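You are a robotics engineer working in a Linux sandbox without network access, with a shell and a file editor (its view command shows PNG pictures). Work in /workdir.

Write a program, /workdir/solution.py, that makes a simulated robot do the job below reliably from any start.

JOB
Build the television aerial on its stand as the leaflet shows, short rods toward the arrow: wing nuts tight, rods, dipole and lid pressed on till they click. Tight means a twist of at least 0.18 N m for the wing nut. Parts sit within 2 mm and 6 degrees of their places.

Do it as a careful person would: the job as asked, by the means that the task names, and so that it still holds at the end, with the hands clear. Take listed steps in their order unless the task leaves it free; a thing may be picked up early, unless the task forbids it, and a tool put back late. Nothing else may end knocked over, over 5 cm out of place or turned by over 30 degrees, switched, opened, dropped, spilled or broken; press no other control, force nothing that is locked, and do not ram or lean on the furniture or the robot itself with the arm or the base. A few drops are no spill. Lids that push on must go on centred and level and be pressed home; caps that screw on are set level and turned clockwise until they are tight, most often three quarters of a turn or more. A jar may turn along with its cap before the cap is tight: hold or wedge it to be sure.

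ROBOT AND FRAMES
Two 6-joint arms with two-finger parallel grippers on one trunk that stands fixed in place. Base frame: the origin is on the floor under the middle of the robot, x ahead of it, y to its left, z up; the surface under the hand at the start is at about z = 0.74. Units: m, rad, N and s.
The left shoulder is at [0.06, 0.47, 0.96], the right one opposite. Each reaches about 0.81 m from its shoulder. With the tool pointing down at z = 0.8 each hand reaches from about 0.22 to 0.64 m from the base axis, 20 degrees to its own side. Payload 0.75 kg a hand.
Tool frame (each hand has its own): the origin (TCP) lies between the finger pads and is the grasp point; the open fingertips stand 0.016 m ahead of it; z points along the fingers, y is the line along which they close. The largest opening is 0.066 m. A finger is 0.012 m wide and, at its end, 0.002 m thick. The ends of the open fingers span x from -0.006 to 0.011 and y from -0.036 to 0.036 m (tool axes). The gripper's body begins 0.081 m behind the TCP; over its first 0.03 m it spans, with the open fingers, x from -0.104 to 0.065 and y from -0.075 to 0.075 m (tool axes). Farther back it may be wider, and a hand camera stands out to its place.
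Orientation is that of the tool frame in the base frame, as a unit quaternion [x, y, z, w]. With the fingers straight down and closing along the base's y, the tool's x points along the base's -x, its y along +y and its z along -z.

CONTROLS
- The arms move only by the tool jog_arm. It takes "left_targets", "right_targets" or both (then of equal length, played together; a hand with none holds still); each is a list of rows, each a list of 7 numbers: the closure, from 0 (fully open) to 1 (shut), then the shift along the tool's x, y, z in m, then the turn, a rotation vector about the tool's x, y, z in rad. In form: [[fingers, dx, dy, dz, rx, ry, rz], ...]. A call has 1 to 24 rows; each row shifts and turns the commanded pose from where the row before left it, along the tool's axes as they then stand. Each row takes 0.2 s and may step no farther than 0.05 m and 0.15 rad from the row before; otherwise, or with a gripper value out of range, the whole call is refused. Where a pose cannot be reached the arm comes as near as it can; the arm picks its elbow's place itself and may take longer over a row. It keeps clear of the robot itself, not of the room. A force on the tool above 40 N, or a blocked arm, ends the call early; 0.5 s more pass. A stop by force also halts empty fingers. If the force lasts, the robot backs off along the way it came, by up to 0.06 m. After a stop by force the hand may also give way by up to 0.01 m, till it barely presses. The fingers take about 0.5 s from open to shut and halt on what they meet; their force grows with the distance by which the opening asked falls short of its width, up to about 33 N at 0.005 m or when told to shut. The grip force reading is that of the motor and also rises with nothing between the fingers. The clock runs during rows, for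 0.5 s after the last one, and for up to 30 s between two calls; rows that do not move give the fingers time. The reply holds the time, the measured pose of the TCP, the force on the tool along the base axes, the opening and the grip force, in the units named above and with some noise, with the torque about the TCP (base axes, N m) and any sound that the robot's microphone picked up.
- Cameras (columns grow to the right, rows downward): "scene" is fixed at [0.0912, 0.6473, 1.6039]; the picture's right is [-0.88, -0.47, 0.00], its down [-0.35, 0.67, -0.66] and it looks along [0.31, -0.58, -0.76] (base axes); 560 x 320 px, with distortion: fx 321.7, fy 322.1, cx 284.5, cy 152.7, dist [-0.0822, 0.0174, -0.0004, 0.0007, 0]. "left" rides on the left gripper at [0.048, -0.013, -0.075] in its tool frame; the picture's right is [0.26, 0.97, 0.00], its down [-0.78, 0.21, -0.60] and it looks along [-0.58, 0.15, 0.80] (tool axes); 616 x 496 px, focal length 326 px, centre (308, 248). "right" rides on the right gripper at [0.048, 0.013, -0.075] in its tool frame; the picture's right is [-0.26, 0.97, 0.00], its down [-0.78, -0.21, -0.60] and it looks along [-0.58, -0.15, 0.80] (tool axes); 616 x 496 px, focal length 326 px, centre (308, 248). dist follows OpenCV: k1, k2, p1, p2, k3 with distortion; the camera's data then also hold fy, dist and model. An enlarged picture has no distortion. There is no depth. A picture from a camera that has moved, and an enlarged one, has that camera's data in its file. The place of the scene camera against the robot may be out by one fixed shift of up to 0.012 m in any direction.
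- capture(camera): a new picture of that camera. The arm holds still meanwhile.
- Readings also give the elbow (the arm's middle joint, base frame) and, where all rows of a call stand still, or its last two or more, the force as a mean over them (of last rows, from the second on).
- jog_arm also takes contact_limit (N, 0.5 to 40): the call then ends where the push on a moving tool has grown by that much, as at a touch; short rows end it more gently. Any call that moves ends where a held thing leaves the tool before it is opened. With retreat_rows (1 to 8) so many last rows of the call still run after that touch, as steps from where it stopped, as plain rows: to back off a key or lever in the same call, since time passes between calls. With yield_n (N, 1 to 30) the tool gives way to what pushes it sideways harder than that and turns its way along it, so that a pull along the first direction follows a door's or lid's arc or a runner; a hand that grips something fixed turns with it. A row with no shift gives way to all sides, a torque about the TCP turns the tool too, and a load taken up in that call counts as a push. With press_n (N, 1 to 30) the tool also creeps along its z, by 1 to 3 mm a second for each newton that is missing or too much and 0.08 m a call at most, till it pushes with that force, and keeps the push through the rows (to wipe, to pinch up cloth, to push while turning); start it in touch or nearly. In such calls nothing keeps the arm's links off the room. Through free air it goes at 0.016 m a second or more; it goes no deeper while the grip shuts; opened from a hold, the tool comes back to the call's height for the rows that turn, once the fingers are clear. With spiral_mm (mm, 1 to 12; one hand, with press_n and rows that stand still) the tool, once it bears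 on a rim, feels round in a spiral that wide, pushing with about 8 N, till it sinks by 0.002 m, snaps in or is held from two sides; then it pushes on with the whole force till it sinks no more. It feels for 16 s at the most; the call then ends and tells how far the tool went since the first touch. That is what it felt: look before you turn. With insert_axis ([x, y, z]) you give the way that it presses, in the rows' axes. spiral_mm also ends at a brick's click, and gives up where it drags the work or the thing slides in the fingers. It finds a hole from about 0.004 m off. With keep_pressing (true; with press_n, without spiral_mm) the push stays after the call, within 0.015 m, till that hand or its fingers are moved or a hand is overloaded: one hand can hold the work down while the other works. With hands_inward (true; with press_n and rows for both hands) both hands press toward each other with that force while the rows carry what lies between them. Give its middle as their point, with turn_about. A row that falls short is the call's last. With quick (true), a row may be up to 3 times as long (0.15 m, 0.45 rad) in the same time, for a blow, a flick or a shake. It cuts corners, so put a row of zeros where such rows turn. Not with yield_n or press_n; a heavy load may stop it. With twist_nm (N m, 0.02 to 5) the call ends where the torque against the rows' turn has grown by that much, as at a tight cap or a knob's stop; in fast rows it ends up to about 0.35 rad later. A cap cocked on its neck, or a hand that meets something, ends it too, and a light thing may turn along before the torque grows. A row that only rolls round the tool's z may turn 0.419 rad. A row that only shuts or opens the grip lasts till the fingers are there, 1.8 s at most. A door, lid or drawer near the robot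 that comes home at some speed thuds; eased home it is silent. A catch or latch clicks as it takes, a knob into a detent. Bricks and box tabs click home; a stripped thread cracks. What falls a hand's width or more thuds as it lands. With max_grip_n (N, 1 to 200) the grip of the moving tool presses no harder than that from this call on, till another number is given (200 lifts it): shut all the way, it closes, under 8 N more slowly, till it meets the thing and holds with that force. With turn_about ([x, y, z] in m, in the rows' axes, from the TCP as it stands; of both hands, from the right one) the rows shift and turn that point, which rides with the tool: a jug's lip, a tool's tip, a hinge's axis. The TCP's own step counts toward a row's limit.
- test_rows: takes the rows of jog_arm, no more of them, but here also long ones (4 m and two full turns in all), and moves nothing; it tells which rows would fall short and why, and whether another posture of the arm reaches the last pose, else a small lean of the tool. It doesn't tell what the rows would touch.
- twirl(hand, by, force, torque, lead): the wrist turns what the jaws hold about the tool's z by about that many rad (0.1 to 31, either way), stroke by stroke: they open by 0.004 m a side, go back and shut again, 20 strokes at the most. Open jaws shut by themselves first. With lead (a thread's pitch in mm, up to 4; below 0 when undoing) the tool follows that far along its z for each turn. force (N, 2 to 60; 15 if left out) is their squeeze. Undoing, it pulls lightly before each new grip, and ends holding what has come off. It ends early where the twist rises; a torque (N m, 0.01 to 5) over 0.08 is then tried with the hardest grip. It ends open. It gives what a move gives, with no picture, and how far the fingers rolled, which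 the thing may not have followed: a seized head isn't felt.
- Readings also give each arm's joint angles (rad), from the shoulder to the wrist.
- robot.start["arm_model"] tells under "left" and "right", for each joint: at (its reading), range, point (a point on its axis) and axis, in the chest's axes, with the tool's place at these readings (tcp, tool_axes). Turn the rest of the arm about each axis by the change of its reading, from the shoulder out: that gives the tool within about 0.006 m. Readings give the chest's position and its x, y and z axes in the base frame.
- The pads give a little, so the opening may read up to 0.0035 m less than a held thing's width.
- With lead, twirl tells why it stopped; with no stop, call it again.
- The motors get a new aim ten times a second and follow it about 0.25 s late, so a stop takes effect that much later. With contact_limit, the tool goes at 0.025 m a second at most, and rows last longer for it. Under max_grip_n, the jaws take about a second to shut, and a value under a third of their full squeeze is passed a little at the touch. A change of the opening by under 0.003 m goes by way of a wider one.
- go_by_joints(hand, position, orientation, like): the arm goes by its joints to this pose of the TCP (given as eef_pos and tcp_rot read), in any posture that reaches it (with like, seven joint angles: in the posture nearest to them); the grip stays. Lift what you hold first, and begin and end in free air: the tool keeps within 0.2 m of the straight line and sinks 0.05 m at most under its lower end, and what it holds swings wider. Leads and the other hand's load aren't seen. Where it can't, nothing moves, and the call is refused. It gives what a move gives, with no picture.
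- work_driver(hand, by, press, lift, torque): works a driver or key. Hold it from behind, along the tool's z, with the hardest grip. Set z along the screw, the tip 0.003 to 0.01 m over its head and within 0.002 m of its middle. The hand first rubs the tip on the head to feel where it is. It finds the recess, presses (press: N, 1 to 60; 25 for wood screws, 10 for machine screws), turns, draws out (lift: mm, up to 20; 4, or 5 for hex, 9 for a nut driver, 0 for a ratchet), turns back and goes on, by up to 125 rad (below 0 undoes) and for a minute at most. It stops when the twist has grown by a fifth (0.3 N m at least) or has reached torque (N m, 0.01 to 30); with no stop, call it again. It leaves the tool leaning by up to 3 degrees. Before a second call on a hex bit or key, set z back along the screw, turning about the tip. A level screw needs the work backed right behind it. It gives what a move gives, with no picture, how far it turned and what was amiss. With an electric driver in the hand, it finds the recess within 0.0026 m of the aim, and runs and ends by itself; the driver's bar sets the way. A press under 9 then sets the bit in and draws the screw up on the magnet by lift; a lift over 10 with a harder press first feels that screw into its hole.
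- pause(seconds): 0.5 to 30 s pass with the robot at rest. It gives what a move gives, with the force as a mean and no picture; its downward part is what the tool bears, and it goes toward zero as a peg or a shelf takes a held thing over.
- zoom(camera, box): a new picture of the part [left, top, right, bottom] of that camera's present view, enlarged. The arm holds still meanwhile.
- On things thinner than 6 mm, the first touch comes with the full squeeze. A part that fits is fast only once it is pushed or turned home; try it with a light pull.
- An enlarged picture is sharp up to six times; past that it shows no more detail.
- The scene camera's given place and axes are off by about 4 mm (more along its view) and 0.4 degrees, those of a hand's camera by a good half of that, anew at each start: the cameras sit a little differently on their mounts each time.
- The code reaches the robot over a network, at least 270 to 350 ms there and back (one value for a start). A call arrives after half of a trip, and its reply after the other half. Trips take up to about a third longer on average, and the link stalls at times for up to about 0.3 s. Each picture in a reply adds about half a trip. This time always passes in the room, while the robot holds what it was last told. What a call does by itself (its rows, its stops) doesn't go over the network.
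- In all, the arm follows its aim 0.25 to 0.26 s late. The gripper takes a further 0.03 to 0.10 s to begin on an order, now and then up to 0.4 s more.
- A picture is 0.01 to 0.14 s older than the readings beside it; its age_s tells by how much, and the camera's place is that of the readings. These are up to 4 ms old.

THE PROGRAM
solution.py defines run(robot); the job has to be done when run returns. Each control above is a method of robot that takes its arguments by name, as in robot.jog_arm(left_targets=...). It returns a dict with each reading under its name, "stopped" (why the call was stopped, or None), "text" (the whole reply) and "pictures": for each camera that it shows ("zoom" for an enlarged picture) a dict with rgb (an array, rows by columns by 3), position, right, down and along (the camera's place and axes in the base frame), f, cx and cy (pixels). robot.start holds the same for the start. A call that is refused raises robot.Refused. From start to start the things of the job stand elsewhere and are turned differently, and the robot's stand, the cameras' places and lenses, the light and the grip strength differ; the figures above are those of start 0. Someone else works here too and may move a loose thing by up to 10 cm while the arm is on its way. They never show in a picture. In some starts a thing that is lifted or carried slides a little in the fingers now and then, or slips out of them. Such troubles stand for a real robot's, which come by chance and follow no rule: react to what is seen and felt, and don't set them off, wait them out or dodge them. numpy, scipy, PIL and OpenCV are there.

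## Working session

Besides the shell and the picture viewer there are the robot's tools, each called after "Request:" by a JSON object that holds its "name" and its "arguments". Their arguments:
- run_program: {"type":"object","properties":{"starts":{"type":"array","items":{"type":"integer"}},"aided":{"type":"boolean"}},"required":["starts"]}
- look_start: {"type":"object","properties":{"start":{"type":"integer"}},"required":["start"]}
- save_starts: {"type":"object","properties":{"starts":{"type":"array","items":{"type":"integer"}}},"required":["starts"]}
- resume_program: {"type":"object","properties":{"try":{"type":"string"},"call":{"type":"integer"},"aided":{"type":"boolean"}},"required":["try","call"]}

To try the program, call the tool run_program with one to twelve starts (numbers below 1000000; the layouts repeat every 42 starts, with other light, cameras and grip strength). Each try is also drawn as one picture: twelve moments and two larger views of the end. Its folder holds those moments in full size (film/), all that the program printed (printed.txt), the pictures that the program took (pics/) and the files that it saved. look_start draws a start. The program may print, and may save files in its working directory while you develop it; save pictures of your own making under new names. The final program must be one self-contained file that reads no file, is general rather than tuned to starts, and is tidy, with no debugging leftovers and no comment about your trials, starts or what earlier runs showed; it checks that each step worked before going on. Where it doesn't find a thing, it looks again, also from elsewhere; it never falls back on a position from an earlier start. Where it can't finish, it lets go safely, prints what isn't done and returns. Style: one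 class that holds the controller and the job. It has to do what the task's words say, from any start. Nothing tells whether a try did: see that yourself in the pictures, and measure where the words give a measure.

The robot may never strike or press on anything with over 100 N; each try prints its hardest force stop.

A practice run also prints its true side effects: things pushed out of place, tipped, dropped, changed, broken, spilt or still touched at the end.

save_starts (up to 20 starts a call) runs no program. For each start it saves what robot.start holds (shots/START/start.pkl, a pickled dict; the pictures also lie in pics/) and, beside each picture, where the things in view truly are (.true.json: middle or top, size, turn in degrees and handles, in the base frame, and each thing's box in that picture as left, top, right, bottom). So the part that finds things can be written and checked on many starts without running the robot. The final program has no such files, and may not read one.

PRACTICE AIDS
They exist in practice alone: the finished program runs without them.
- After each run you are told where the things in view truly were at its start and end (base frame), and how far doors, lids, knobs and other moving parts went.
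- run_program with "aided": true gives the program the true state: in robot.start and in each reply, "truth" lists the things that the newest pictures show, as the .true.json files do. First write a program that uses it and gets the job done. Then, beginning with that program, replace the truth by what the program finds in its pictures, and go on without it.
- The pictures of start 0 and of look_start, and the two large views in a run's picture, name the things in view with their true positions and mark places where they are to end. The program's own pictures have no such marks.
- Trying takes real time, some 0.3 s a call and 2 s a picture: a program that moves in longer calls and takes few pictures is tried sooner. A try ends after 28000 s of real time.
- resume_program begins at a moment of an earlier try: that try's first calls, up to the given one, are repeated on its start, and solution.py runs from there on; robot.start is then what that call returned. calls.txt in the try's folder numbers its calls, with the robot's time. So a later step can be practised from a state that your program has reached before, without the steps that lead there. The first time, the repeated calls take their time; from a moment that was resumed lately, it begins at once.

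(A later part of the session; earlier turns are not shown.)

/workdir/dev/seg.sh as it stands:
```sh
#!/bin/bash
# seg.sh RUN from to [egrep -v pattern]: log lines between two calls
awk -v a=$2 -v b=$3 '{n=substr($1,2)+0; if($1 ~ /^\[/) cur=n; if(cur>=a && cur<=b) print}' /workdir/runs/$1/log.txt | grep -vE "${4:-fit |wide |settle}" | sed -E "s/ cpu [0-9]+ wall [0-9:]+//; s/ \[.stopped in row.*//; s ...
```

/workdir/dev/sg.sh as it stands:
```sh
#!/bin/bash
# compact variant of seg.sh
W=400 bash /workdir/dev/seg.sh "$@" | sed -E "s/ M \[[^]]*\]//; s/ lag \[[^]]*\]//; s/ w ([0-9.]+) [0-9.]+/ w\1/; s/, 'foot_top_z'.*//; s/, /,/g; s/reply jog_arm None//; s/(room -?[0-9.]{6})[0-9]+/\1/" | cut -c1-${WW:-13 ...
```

View /workdir/tmp/a.png

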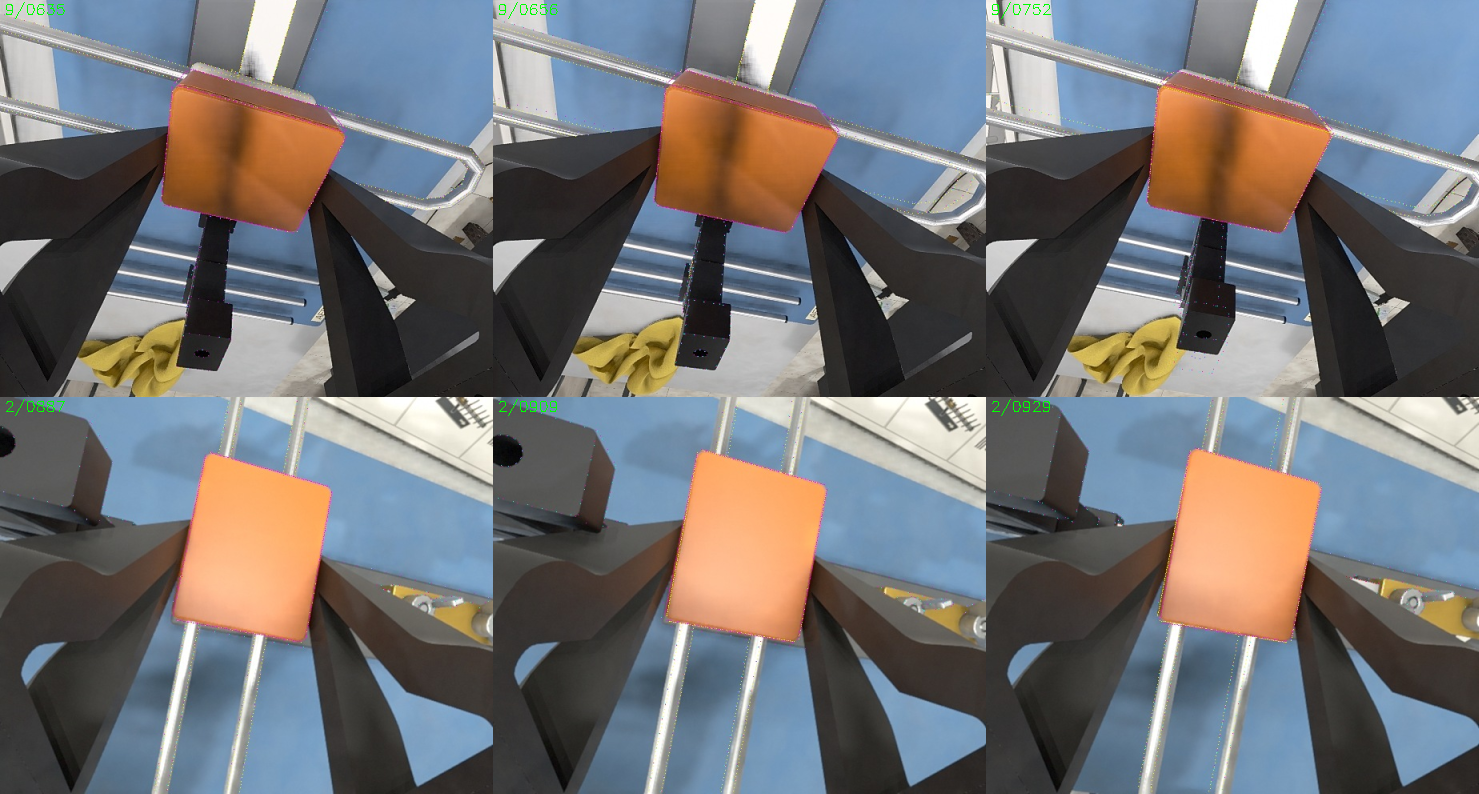

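```bash
cd /workdir; bash dev/sg.sh 036_start14 34 260 "fit |wide |settle|lower|push|travel|gripped|grasp e" | cut -c1-150 | sed -n 1,60p
```

```text
[34] spot [323. -208.] view 13 1.39 ['boom -0.16 t0','boom 0.99 t0','boom -0.14 t0','boom -0.18 t0','boom -0.10 t0','boom 0.46 t0'
[34] accepted boom 0.99 [331.2 24.5 750.] yaw -90.3 up [-1.2 -0.2] 5 low 749
[34] LAYOUT [] 
 lid [471.6 -292.3 747.1] yaw -61.2 up [0. 0.1] 
 dipole [399.3 -181.7 747.1] yaw -0.2 up [0.6 -0.2] 
 stand [505.5 -37.1 747.2] yaw -90.2 up [0.1 0.] 
 red 1 [384.4 -363.6 746.4] yaw -90.1 up [-0.2 0.1] 
 red 2 [625. -501.2 740.9] yaw -69.7 up [3.2 -5.7] 
 yellow 1 [447.3 -503.4 740.4] yaw -107.5 up [-1.3 0.8] 
 yellow 2 [687.6 -369.8 740.] yaw -71.9 up [0.1 0.3] 
 clamp [481.7 168.2 747.6] yaw 8.9 up [0.2 0.] 
 green 1 [292.6 -462. 748.3] yaw -9.9 up [1.6 0.7] 
 green 2 [624.2 -221.6 747.3] yaw 3.3 up [-0.3 0.5] 
 balun [592. -49.9 748.6] yaw -101.1 up [-0.2 -0.2] 
 reflector 1 [625.1 337.4 746.8] yaw -84.6 up [-0.7 0.] 
 reflector 2 [492. 291.1 746.3] yaw -90.4 up [0.3 0.2] 
 reflector 3 [514.4 415.6 745.6] yaw -90.4 up [2.7 -0.8] 
 bracket [401.5 180.2 747.4] yaw -90.4 up [0.1 -0.3] 
 nut 1 [606. 110.2 746.6] yaw 102.7 up [-0.4 -0.3] 
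 nut 2 [605.2 174.3 746.6] yaw 60.8 up [-0.5 -0.4] 
 nut 3 [463.1 238.5 746.9] yaw 164.3 up [-0.1 -0.] 
 boom [330.9 24.3 747.7] yaw -90.3 up [-0. 0.1]
[34] CHECKPOINT survey t 118.0
[34] WAY boom right 2.4 direct (0,0)
[34] CLEARING lid right (0,0)
[36] take lid right change [-0.1 -0.7 -0. 0.2 0. -0.1] opening 0.058 lean 8
[45] doubt []
[50] WAY boom right 2.4 direct (0,0)
[50] CLEARING clamp left (0,0)
[55] take clamp left change [0.5 -0.5 1.1 -0.1 -0.6 0.3] opening 0.036 lean 0
[66] doubt []
[71] WAY boom right 2.4 direct (0,0)
[71] CLEARING balun right (0,0)
[76] take balun right change [-1. -0.6 -1.5 -0.8 0.5 -0.1] opening 0.035 lean 41
[86] doubt []
[91] WAY boom right 2.4 direct (0,0)
[91] CLEARING nut 1 left (0,0)
[95] take nut 1 left change [-0.9 0.4 0.1 0.5 0.2 0.2] opening 0.029 lean 32
[105] doubt []
[110] WAY boom right 2.4 direct (0,0)
[110] CLEARING nut 2 left (0,0)
[112] take nut 2 left change [0.5 -0.2 0.3 -0.1 0.5 0.7] opening 0.046 lean 15
[123] doubt []
[128] WAY boom right 2.4 direct (0,0)
[132] take boom right change [1.5 0.7 -0.2 -0. 0.1 0.1] opening 0.029 lean 24
[139] mount boom right cost 2.1 ['stand']
[142] doubt [0.4 0.6 0.7 2.1 0.5 0.2]
[144] doubt [0.4 0.6 0.5 2. 0.4 0.2]
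[146] doubt [0.3 0.6 0.5 1.9 0.3 0.1] lean 23 room 0.0027 in hand [-0.5 -0.1 1. -0.9 0.4 0.1]
[146] CHECKPOINT hover boom t 431.2
[153] PECK boom [0. 0.] [-1.1 -0.1 26.8 -1.2 0.2 0.1] False None
[154] TRUTH {'aerial boom',[0.51,-0.085,0.873],-90.0,0
[161] PECK boom [0. 0.] [-0.2 0.3 26.3 -0.3 0. 0.1] False 0.7
[162] TRUTH {'aerial boom',[0.509,-0.087,0.872],-90.0,1
[173] PECK boom [0. -1.2] [-0.7 -1. 27.2 -0.6 -0.1 0.1] False 0.1
[174] TRUTH {'aerial boom',[0.508,-0.086,0.873],-90.0,0
[181] PECK boom [0. 1.2] [-0.8 2.8 26.6 0.8 -0. -0.2] False 0.9
[182] TRUTH {'aerial boom',[0.511,-0.086,0.872],-90.0,2
[194] PECK boom [-1.2 0.] [-2.3 0.8 27. -0.6 0.2 0.1] False 0.4
[195] TRUTH {'aerial boom',[0.51,-0.085,0.873],-90.0,0
```

```bash
cd /workdir; ls; wc -l src/*.py; ls runs | tail -15
```

```text
dev
pics
runs
shots
solution.py
src
start0
stitch.py
tmp
   217 src/a_base.py
   104 src/b_prim.py
    88 src/c_parts.py
   213 src/d_vision.py
   277 src/e_plan.py
   172 src/e_spot.py
   326 src/f_core.py
   120 src/g_plan.py
   107 src/h_move.py
   205 src/h_seek.py
   449 src/i_job.py
  2355 src/lib.py
    16 src/sheet.py
    53 src/t1.py
    11 src/t10.py
    14 src/t11.py
    17 src/t12.py
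    29 src/t13.py
    26 src/t14.py
    27 src/t15.py
    12 src/t2.py
    27 src/t3.py
    12 src/t4.py
    13 src/t5.py
    46 src/t6.py
    46 src/t7.py
    31 src/t8.py
    17 src/t9.py
    69 src/tcommon.py
    77 src/z_dev.py
  5176 total
035_start4
035_start6
035_start8
036_start0
036_start1
036_start10
036_start12
036_start14
036_start15
036_start17
036_start19
036_start2
036_start5
036_start7
036_start9
```

```bash
cd /workdir; cat src/i_job.py
```

```text
    # ---- taking and setting down
    def look(self, hand, names, **slacks):
        """Takes a picture and fits the named parts in it. Returns those that were found."""
        view = self.picture(hand)
        if set(names) & {'stand', *self.mounted}:
            self.locate_work(view)
        return [name for name in names if self.locate(view, name, slacks.get(name))]

    def neighbours(self, point, reach, without=()):
        """The parts within reach of a point, the nearest first."""
        gaps = {name: distance(SHAPES[kind], move(inv(T), point[None]), reach) for name, (kind, T) in self.layout().items() if name not in without}
        return sorted((name for name in gaps if gaps[name] < reach), key=gaps.get)

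    def widest(self, T, least, points):
        """The widest opening of the fingers that leaves them room at T."""
        return next((width for width in (OPENING, 0.05, 0.036) if width > least and hand_room(T, width, points) > 0.006), least)

    def holds(self, hand):
        return self.width(hand) > 0.004

    def take(self, name, way):
        """Picks a part up, unless it turns out to lie otherwise than was thought."""
        hand, planned = way.hand, self.pose(name)
        self.park(OTHER[hand])
        goal = lambda back=0.0: backed(self.pose(name) @ way.G, back)
        self.travel(hand, self.joints_for(hand, goal(0.048)), self.widest(goal(0.048), way.opening, self.obstacles(self.layout())))
        self.loosen(name, spread(1, 1, 0.5, 1, 1, 2))
        others = self.neighbours(planned[:3, 3], 0.07, [name])[:3]
        if name not in self.look(hand, [name] + others, **{name: spread(8, 8, 4, 8, 8, 8)}):
            return self.forget(name)
        self.ground(name)
        change = offset(planned, self.pose(name))
        log('take', name, hand, 'change', mm(change), 'opening', round(way.opening, 3), 'lean', round(lean(goal()) / DEG))  # dev
        if (norm(change[3:]) > 15 * DEG or self.joints_for(hand, goal(), -0.02) is None
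                or fingertips_low(goal(), way.opening) < max(lowest(SHAPES[self.nodes[name].kind], self.pose(name)), TABLE) - 0.0015
                or hand_room(goal(), way.opening, self.obstacles(self.layout(), name)) < -0.0005):
            return
        self.glide(hand, goal(0.018), closure=1 - way.opening / OPENING)
        self.loosen(name, spread(0.5, 0.5, 0.2, 0.5, 0.5, 1))
        if not self.look(hand, [name], **{name: spread(4, 4, 2, 4, 4, 4)}):
            self.forget(name)
            raise RuntimeError(f'the {name} is not to be seen from close by')
        self.glide(hand, goal(0.008))
        self.settle(hand, goal(0.008), 0.0015)
        self.glide(hand, goal())
        log('   grasp error', mm(offset(goal(), self.pose(hand))))  # dev
        self.set_fingers(hand, 0)
        state(self, hand, 'gripped')  # dev
        self.attach(name, hand)
        self.loosen(name, spread(0.8, 0.8, 0.8, 3, 3, 3))
        self.squeeze(hand, name, way)
        self.grip[hand] = way.grip
        if not -0.005 < self.width(hand) - way.grip.width < 0.0025:
            self.let_go(hand, way.opening)
            self.forget(name)
            way.grip.cost += 1
            raise RuntimeError(f'the fingers have missed the {name}')
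        self.glide(hand, lifted(self.pose(hand), 0.008))
        self.check_hold(hand)

    def squeeze(self, hand, name, way):
        """Takes in that the jaws have turned and centred the part."""
        node = self.nodes[name]
        line = node.T[:3, :3] @ way.grip.G[:3, 1]
        node.T = turned(node.T, np.cross(line, [0, 1, 0]), PAD)
        node.T[1, 3] -= move(node.T @ way.grip.G, PAD)[1]

    def let_go(self, hand, width, parent=None, pressing=False):
        """Opens the fingers that far and draws them back. What must not be pulled at is let go while the hand still presses."""
        name = self.load(hand)
        if not pressing:
            self.relax(hand)
        self.attach(name, parent)
        self.loosen(name, spread(1, 1, 1.5, 2, 2, 2))
        self.set_fingers(hand, min(width, OPENING))
        if pressing:
            self.relax(hand)
        self.glide(hand, backed(self.pose(hand), 0.04))

    def check_hold(self, hand):
        if not self.holds(hand):
            raise RuntimeError(f'the {self.load(hand)} has slipped out')

    def sight(self, hand, others, slack):
        """Takes a picture of the held part and of the parts it goes on. True if it shows the first of those."""
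        view, name = self.picture(hand), self.load(hand)
        if name and not (self.locate(view, name, slack) or self.locate(view, name, spread(10, 10, 10, 12, 25, 12))):
            raise RuntimeError(f'the {name} is not to be seen in the fingers')
        if others:
            self.locate_work(view)
        return view if [other for other in others if self.locate(view, other)][:1] == others[:1] else None

    def foresight(self, view, T, others):
        """How far the place below the fingers would be left in doubt by a view like this one with the tool at T."""
        hand, layout, below = view.hand, self.layout(), shift(*move(T, PAD)[:2], self.pose(others[0])[2, 3])
        eye, H = inv(T @ self.nodes[hand + ' camera'].T), np.diag(1 / spread(3, 3, 3, 1, 1, 1) ** 2)
        places = {name: eye @ (T @ self.nodes[name].T if name == self.load(hand) else U) for name, (_, U) in layout.items()}
        for name in others:
            shape, C = SHAPES[layout[name][0]], places[name]
            bodies = view.fingers + [(SHAPES[layout[other][0]], U) for other, U in places.items() if other != name]
            s = samples(view, shape, C, overlapping(view, shape, C, bodies), 110)
            if len(s.p) >= 10:
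                J = image_edges(view, C, s)[2] @ adjoint(inv(below) @ layout[name][1])
                H += J.T @ (J * (0.2 * s.w)[:, None])
        return math.sqrt(np.diag(np.linalg.inv(H))[:2].max())

    def vantages(self, hand, T, others):
        """Poses of the tool near T from which to look past the held part at those below, the best first."""
        if not others:
            return [T]
        if self.load(hand) == 'boom':
            return [T @ shift(y=y) for y in (0.03, -0.03, 0) if self.joints_for(hand, T @ shift(y=y), 0.02) is not None]
        view, points, options = self.view_of(hand, self.robot.start['pictures'][hand]), self.surroundings(hand), []
        for x, y, z in itertools.product((0, 0.03, -0.03), (0, 0.03, -0.03), (0, 0.025)):
            U = shift(*rz(heading(T @ frame(DOWN))) @ [x, y, z]) @ T
            q = self.joints_for(hand, U, 0.02)
            column = [q] + [self.joints_for(hand, lifted(U, height)) for height in (0.03, 0.06)]
            if q is not None and (not (x or y or z) or all(self.clearance(hand, c, points) > 0.008 for c in column if c is not None)):
                options.append((self.foresight(view, U, others) + 0.006 * norm([x, y, z]), U))
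        log('   vantages', [(round(c * 1e3, 2), (1e3 * (U - T)[:3, 3]).round().tolist()) for c, U in sorted(options, key=lambda o: o[0])[:4]], 'plain', round(options[0][0] * 1e3, 2))  # dev
        return [U for _, U in sorted(options, key=lambda option: option[0])[:3]]

    def hover(self, hand, goal, heights, others):
        """Brings a held part over its goal, looking on the way down, and from the side if it hides what lies below."""
        name, heights, seen = self.load(hand), [h for h in heights if self.joints_for(hand, goal(h), 0.02) is not None], False
        if not heights:
            raise RuntimeError(f'the place for the {name} is out of reach')
        for T in self.vantages(hand, goal(heights[0]), others):
            self.travel(hand, self.joints_for(hand, T))
            self.check_hold(hand)
            seen = self.sight(hand, others, spread(6, 6, 6, 8, 8, 8)) or seen
            log('   doubt', others and mm(self.doubt(name, others[0])))  # dev
            if not others or (seen and name != 'boom' and self.doubt(name, others[0])[:2].max() < 0.0008):
                break
        if not seen:
            self.shifted = True
            raise RuntimeError(f'the {others[0]} is not where it was')
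        if norm((goal(heights[0]) - self.pose(hand))[:3, 3]) > 0.012:
            self.travel(hand, self.joints_for(hand, goal(heights[0])))
        for height in heights[1:]:
            self.glide(hand, goal(height))
            self.check_hold(hand)
            self.sight(hand, others, spread(3, 3, 3, 5, 5, 5))

    def set_down(self, hand):
        """Sets the held part down on its stage, or on the best free place."""
        name, stage = self.load(hand), self.stage
        kind, now = self.nodes[name].kind, self.obstacles(self.layout(), name)
        self.stage, self.mountable = None, False
        if stage is None:
            step = next(step for step in self.steps[len(self.mounted):] if step.kind == kind)
            seatings = self.seatings(step, self.pose(step.on), now) if step is self.steps[len(self.mounted)] else []
            stage = self.staging(kind, hand, inv(self.nodes[name].T), self.grip[hand].width, now, now, seatings)
        if stage is None:
            raise RuntimeError(f'there is no free place for the {name}')
        def goal(height):
            return lifted(stage.T, height) @ inv(self.nodes[name].T)
        self.hover(hand, goal, (0.015,), [])
        self.glide(hand, goal(0.004))
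        self.glide(hand, goal(-0.002), 0.003)
        self.let_go(hand, self.grip[hand].width + 0.008)
        self.transfers += 1
        if tilt(inv(stage.T) @ stage.lands) > 0.05 or tilt(stage.lands) > 0.1:
            self.forget(name)
        else:
            self.nodes[name].T = frame(rz(heading(self.pose(name))), (*self.pose(name)[:2, 3], stage.lands[2, 3]))

    # ---- screwing
    def stroke(self, hand, middle, end, width, **options):
        """Sets the fingers and then rolls them about their middle to that angle. Returns why that was stopped, if it was.

        Only open fingers are brought back on their line: what holds others off it would fling them the other way."""
        start = offset(middle, self.pose(hand))[5]
        path = self.through(hand, [rolled(middle, a) for a in np.linspace(start, end, int(abs(end - start) / 0.4) + 2)], np.inf)
        aims = [self.aim[hand]] + self.aims_along(hand, path[1:], None if self.width(hand) > CLEAR - 0.005 else path[0])
        return self.jog(hand, aims, 1 - width / OPENING, quick=True, **options)

    def twist(self, hand):
        """The torque with which the wrist turns clockwise."""
        return -float(self.pose(hand)[:3, 2] @ self.reply[hand + '_ft_torque'])

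    def find_nut(self, view, name, step):
        """Looks for a nut on its stud. Returns how far it is above its seat, or None."""
        seat, fits, doubt = lifted(step.seats[0], -step.thread), [], spread(0.8, 0.8, 2.5, 1, 1, 12)
        for height, yaw in itertools.product((0.001, 0.0045), np.arange(6) * np.pi / 6):
            T = seat @ frame(rz(yaw), (0, 0, height))
            self.add(name, step.on, T, doubt)
            fits.append((self.match(view, name, tries=0), T))
        found, T = max(fits, key=lambda item: item[0].score if item[0] else 0)
        self.add(name, step.on, T, doubt)
        return offset(seat, self.nodes[name].T)[2] if found and self.locate(view, name, tries=0) else None

    def spin(self, hand, name, middle):
        """Turns a nut by its wings, half a turn a stroke. True if it has become tight."""
        angle = lambda: offset(middle, self.pose(hand))[5]
        astray = lambda: norm(offset(rolled(middle, angle()), self.pose(hand))[:2])
        self.stroke(hand, middle, wrap(heading(inv(middle) @ self.pose(name) @ frame(DOWN)), np.pi), CLEAR)
        for k in range(22):
            if angle() > STROKE / 2 - 0.3:
                self.stroke(hand, middle, angle() - STROKE, CLEAR)
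                state(self, hand, f'   back off {mm(offset(rolled(middle, angle()), self.pose(hand)))}')  # dev
            stopped = self.stroke(hand, middle, STROKE / 2, DRIVE, twist_nm=0.25)
            state(self, hand, f'stroke {k} twist {self.twist(hand):.2f} off {mm(offset(rolled(middle, angle()), self.pose(hand)))}')  # dev
            while stopped and 'torque' in stopped and angle() < STROKE / 2 + 0.1 and astray() < 0.006:
                self.stroke(hand, middle, angle() + 0.11, CLENCH)
                state(self, hand, f'tighten twist {self.twist(hand):.2f} at {angle():.2f} off {mm(offset(rolled(middle, angle()), self.pose(hand)))}')  # dev
                if self.twist(hand) > 0.4:
                    return True
            if astray() > 0.007:
                break
        return False

    def screw(self, name, step):
        """Screws a nut that sits on its stud down till it is tight. False if it has come off."""
        seat, tight, misses = lambda: (self.pose(step.on) @ lifted(step.seats[0], -step.thread))[:3, 3], False, 0
        others = self.fixture(step, seat())
        way = min(filter(None, (turning_way(hand, seat(), self.obstacles(self.layout(), name)) for hand in HANDS)), key=lambda way: way.cost)
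        hand, planned = way.hand, seat()
        log('SCREW', name, hand, 'cost', round(way.cost, 1), 'room', round(way.room * 1e3, 1), 'lean', round(lean(way.T) / DEG))  # dev
        middle = lambda: shift(*(seat() - planned)) @ way.T
        goal = lambda back=0.0: backed(rolled(middle(), 0), back)
        self.park(OTHER[hand])
        for _ in range(7):
            self.travel(hand, self.joints_for(hand, backed(rolled(middle(), (0, 1.3, -1.3)[misses]), 0.03)), CLEAR)
            self.loosen('stand', 3 * SLIDING)
            view = self.sight(hand, others, None)
            if view is None:
                self.shifted = True
                raise RuntimeError(f'the {step.on} is not where it was')
            height = self.find_nut(view, name, step)
            log('NUT', name, height and round(height * 1e3, 1), tight); show_truth(self, hand, 'nut', 'stand')  # dev
            misses = misses + 1 if height is None else 0
            if misses > 2 and not tight:
                self.forget(name)
            if misses > 2 or (tight and not misses and height < 0.0035):
                return tight
            if misses:
                continue
            self.glide(hand, goal(0.012))
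            self.look(hand, others + [name])
            self.glide(hand, goal(0.003))
            self.settle(hand, goal(0.003), 0.001)
            self.glide(hand, goal())
            tight = self.spin(hand, name, middle())
            self.relax(hand)
            self.set_fingers(hand, CLEAR)
            self.glide(hand, backed(self.pose(hand), 0.03))
        raise RuntimeError(f'the {name} does not get tight')

    # ---- mounting
    def fixture(self, step, point):
        """The parts by which the place of a step is told."""
        near = [name for name in self.neighbours(point, 0.05) if name in self.mounted or name == 'stand']
        return [step.on] + [name for name in near if name != step.on][:3]

    def lower(self, hand, goal, height, first):
        """Lowers a held part step by step until it bears on something, or is below its seat.

        Near a touch the shoulder does it: whether that sticks or slips, the part stays on its line."""
        stalls = 0
        while stalls < 3 and height() > -0.005:
            before = height()
            if 0.005 < before < first - 0.006:
                self.glide(hand, goal(max(before - 0.009, 0.002)))
            else:
                self.ease(hand, goal(min(before - 0.003, max(first - 0.002, before - 0.005))), [1, 3, 4, 5])
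            state(self, hand, f'lower {mm(offset(goal(0) @ self.nodes[self.load(hand)].T, self.pose(self.load(hand))))}')  # dev
            stalls = stalls + 1 if before - height() < 0.001 else 0
            if self.bearing(hand) > 7 or self.clicked:
                return

    def press(self, hand):
        """Presses down harder and harder until there has been a click, and the part is home."""
        for _ in range(9):
            if self.bearing(hand) > (12 if self.clicked else 25):
                return
            self.push(hand, 4)
            state(self, hand, 'push')  # dev

    def insert(self, hand, step, seat, others):
        """Brings a part that hovers over its seat down on it. Where it is blocked, it tries the places round about.

        A nut drops so little that it is first set beside the hole, to feel how high the stud is."""
        name, tip = self.load(hand), self.tip(hand)
        height = lambda: offset(self.pose(step.on) @ seat, self.pose(name))[2]
        level = lambda: move(forward(hand, self.q[hand]), tip)[2]
        beside = [0.005 * (inv(self.pose(step.on) @ seat) @ self.pose(hand))[:2, 1]] if step.thread else []
        rim, self.clicked = None, False
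        for k, aside in enumerate(beside + list(PECKS if step.kind not in STRADDLING else PECKS_ALONG)):
            goal = lambda z: self.pose(step.on) @ seat @ shift(*aside, z) @ inv(self.nodes[name].T)
            self.settle(hand, goal(step.first + 0.005), 0.001 if beside and not k else 0.0005)
            self.lower(hand, goal, height, step.first)
            if step.clicks and (k or self.clicked or height() < step.first - 0.003):
                self.press(hand)
            log('PECK', name, aside * 1e3, mm(offset(self.pose(step.on) @ seat, self.pose(name))), self.clicked, rim and round((rim - level()) * 1e3, 1)); show_truth(self, hand, step.kind, above=0.8)  # dev
            rim = rim or level()
            if self.clicked if step.clicks else rim - level() > 0.0022 if step.thread else height() < min(step.first / 2, 0.0055):
                return
            if abs(height() - step.first) < 0.005 and not step.clicks:
                D = self.relative(name, step.on)[0]
                self.tie(name, step.on, lifted(D, step.first - height()), spread(1e3, 1e3, 0.5 if step.thread else 1.5, 1e3, 1e3, 1e3))
            self.relax(hand)
            self.glide(hand, lifted(self.pose(hand), step.first + 0.008 - min(height(), step.first)))
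            self.check_hold(hand)
            self.glide(hand, self.pose(step.on) @ seat @ shift(z=step.first + 0.006) @ inv(self.nodes[name].T))
            self.loosen('stand', SLIDING / 2)
            self.loosen(name, spread(0.3, 0.3, 0.3, 1, 1, 0.5))
            self.sight(hand, others, spread(3, 3, 3, 5, 5, 5))
        raise RuntimeError(f'the {name} does not go on')

    def mount(self, hand, step):
        """Puts the held part on its seat and lets go of it."""
        name, width = self.load(hand), self.grip[hand].width
        others, points = self.fixture(step, (self.pose(step.on) @ step.seats[0])[:3, 3]), self.obstacles(self.layout(), name)
        cost, seat = seat_option(hand, inv(self.nodes[name].T), width, step, self.pose(step.on), points)
        log('mount', name, hand, 'cost', round(cost, 1), others)  # dev
        if cost == np.inf:
            cost, seat = seat_option(hand, self.grip[hand].G, width, step, self.pose(step.on), points)
        def goal(height):
            return lifted(self.pose(step.on) @ seat, height) @ inv(self.nodes[name].T)
        self.loosen('stand', SLIDING)
        self.hover(hand, goal, step.first + np.array([0.025, 0.007]), others)
        log('   doubt', mm(self.doubt(name, step.on)), 'lean', round(lean(self.pose(hand)) / DEG), 'room', hand_room(goal(0), width, self.obstacles(self.layout(), name)), 'in hand', mm(offset(inv(self.grip[hand].G), self.nodes[name].T)))  # dev
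        self.checkpoint('hover ' + name)  # dev
        self.mountable = False
        if self.joints_for(hand, goal(0), -0.02) is None or hand_room(goal(0), width, self.obstacles(self.layout(), name)) < -0.004:
            raise RuntimeError(f'the {name} sits badly in the fingers')
        self.insert(hand, step, seat, others)
        self.placed = Rec(name=name, hand=hand, seat=seat)
        rooms = {gap: hand_room(self.pose(hand), width + gap, self.obstacles(self.layout(), name)) for gap in (0.018, 0.013, 0.008)}
        self.let_go(hand, width + next(gap for gap in rooms if rooms[gap] > min(rooms[0.008] - 0.0005, 0.003)), step.on, step.clicks)
        self.checkpoint('set ' + name)  # dev

    def seated(self, placed, step):
        """Looks whether a part that was let go sits on its seat."""
        hand, name = placed.hand, placed.name
        others = self.fixture(step, (self.pose(step.on) @ placed.seat)[:3, 3])
        self.set_fingers(hand, self.widest(self.pose(hand), self.grip[hand].width + 0.008, self.obstacles(self.layout())))
        self.add(name, step.on, placed.seat, spread(1, 1, 2, 2, 2, 2))
        self.loosen('stand', 2 * SLIDING)
        found = self.look(hand, others + [name], **{name: spread(4, 4, 6, 6, 6, 6)})
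        off = offset(placed.seat, self.nodes[name].T)
        log('PLACED', name, name in found, mm(off), self.clicked); show_truth(self, hand, step.kind, above=0.8)  # dev
        if name not in found and not self.clicked:
            self.forget(name)
        return self.clicked if step.clicks else name in found and norm(off[:2]) < 0.003 and off[2] < 0.005 and norm(off[3:]) < 6 * DEG

    def secure(self, step):
        """Finishes the step whose part was let go on its seat, or notes that the part has come off."""
        placed = self.placed
        done = self.screw(placed.name, step) if step.thread else self.seated(placed, step)
        self.placed = None
        if not done:
            self.attach(placed.name, None)
            raise RuntimeError(f'the {placed.name} has not stayed on its seat')
        if not step.thread:
            self.tie(placed.name, step.on, placed.seat, spread(0.4, 0.4, 0.4, 0.7, 0.7, 0.7))
        self.mounted.append(placed.name)
        self.checkpoint('done ' + placed.name)  # dev

    # ---- the job
    def fetch(self, step):
        """Takes up a part for a step, or one that has to be moved first."""
        name, way = self.best_way(step)
        if way is None:
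            self.forget(name)
            raise RuntimeError(f'there is no way to take the {name}')
        log('WAY', name, way.hand, round(way.cost, 1), 'staged' if way.stage else 'direct', way.skew)  # dev
        for other in self.layout() if way.stage is None else ():
            aside = other not in self.mounted + ['stand', name] and self.cleared.count(other) < 3 and self.clearing(other, name)
            if aside:
                name, way = other, aside
                self.cleared.append(other)
                log('CLEARING', name, way.hand, way.skew)  # dev
                break
        self.stage, self.mountable = way.stage, way.stage is None
        self.take(name, way)

    def advance(self, step):
        """Takes the next action toward a step."""
        hand = next(filter(self.load, HANDS), None)
        if hand and not self.holds(hand):
            self.forget(self.load(hand))
        elif self.shifted:
            self.find_stand()
        elif hand and self.mountable:
            self.mount(hand, step)
        elif hand:
            self.set_down(hand)
        elif self.placed:
            self.secure(step)
        elif self.lost_at is not None or not self.loose(step.kind):
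            self.seek(step.kind)
        else:
            self.fetch(step)

    def withdraw(self):
        """Takes each hand straight up from whatever it may touch."""
        for hand in HANDS:
            if self.clearance(hand, self.q[hand], self.surroundings(hand)) < 0.01:
                self.relax(hand)
                for goal in (lifted(self.pose(hand), 0.025), backed(self.pose(hand), 0.025)):
                    if self.joints_for(hand, goal) is not None:
                        self.glide(hand, goal)
                        break

    def attempt(self, action, *arguments):
        """Does an action; after a setback the hands draw back. True if it went well."""
        try:
            action(*arguments)
            return True
        except Exception as setback:
            log('SETBACK', repr(setback), '' if type(setback) is RuntimeError else traceback.format_exc())  # dev
            if action != self.withdraw:
                self.attempt(self.withdraw)
            return False

    def complete(self, step):
        """Keeps at a step until it is done, or has gone wrong too often."""
        count, setbacks, self.transfers = len(self.mounted), 0, 0
        for _ in range(60):
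            setbacks += not self.attempt(self.advance, step)
            if len(self.mounted) > count or setbacks > 3:
                break
        return len(self.mounted) > count

    def prepare(self):
        """Finds the parts. Of the two nuts on the clamp, the one that is nearer to the robot's middle comes first."""
        self.seek()
        if not self.loose('stand'):
            raise RuntimeError('the stand is not to be found')
        boom = self.pose('stand') @ self.steps[0].seats[0]
        self.steps[2:4] = sorted(self.steps[2:4], key=lambda step: abs((boom @ step.seats[0])[1, 3]))

    def retire(self, hand):
        """Sets down what the hand still holds and takes it clear of the work."""
        if self.load(hand) and self.holds(hand):
            self.set_down(hand)
        self.park(hand)

    def build(self):
        """Does the steps in their order, and tells what is left undone."""
        if any(self.attempt(self.prepare) for _ in range(3)):
            all(map(self.complete, self.steps))
        for hand in HANDS:
            any(self.attempt(self.retire, hand) for _ in range(3))
        left = [step.kind for step in self.steps[len(self.mounted):]]
        print('not done: ' + ', '.join(left) if left else 'the aerial is built')
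```

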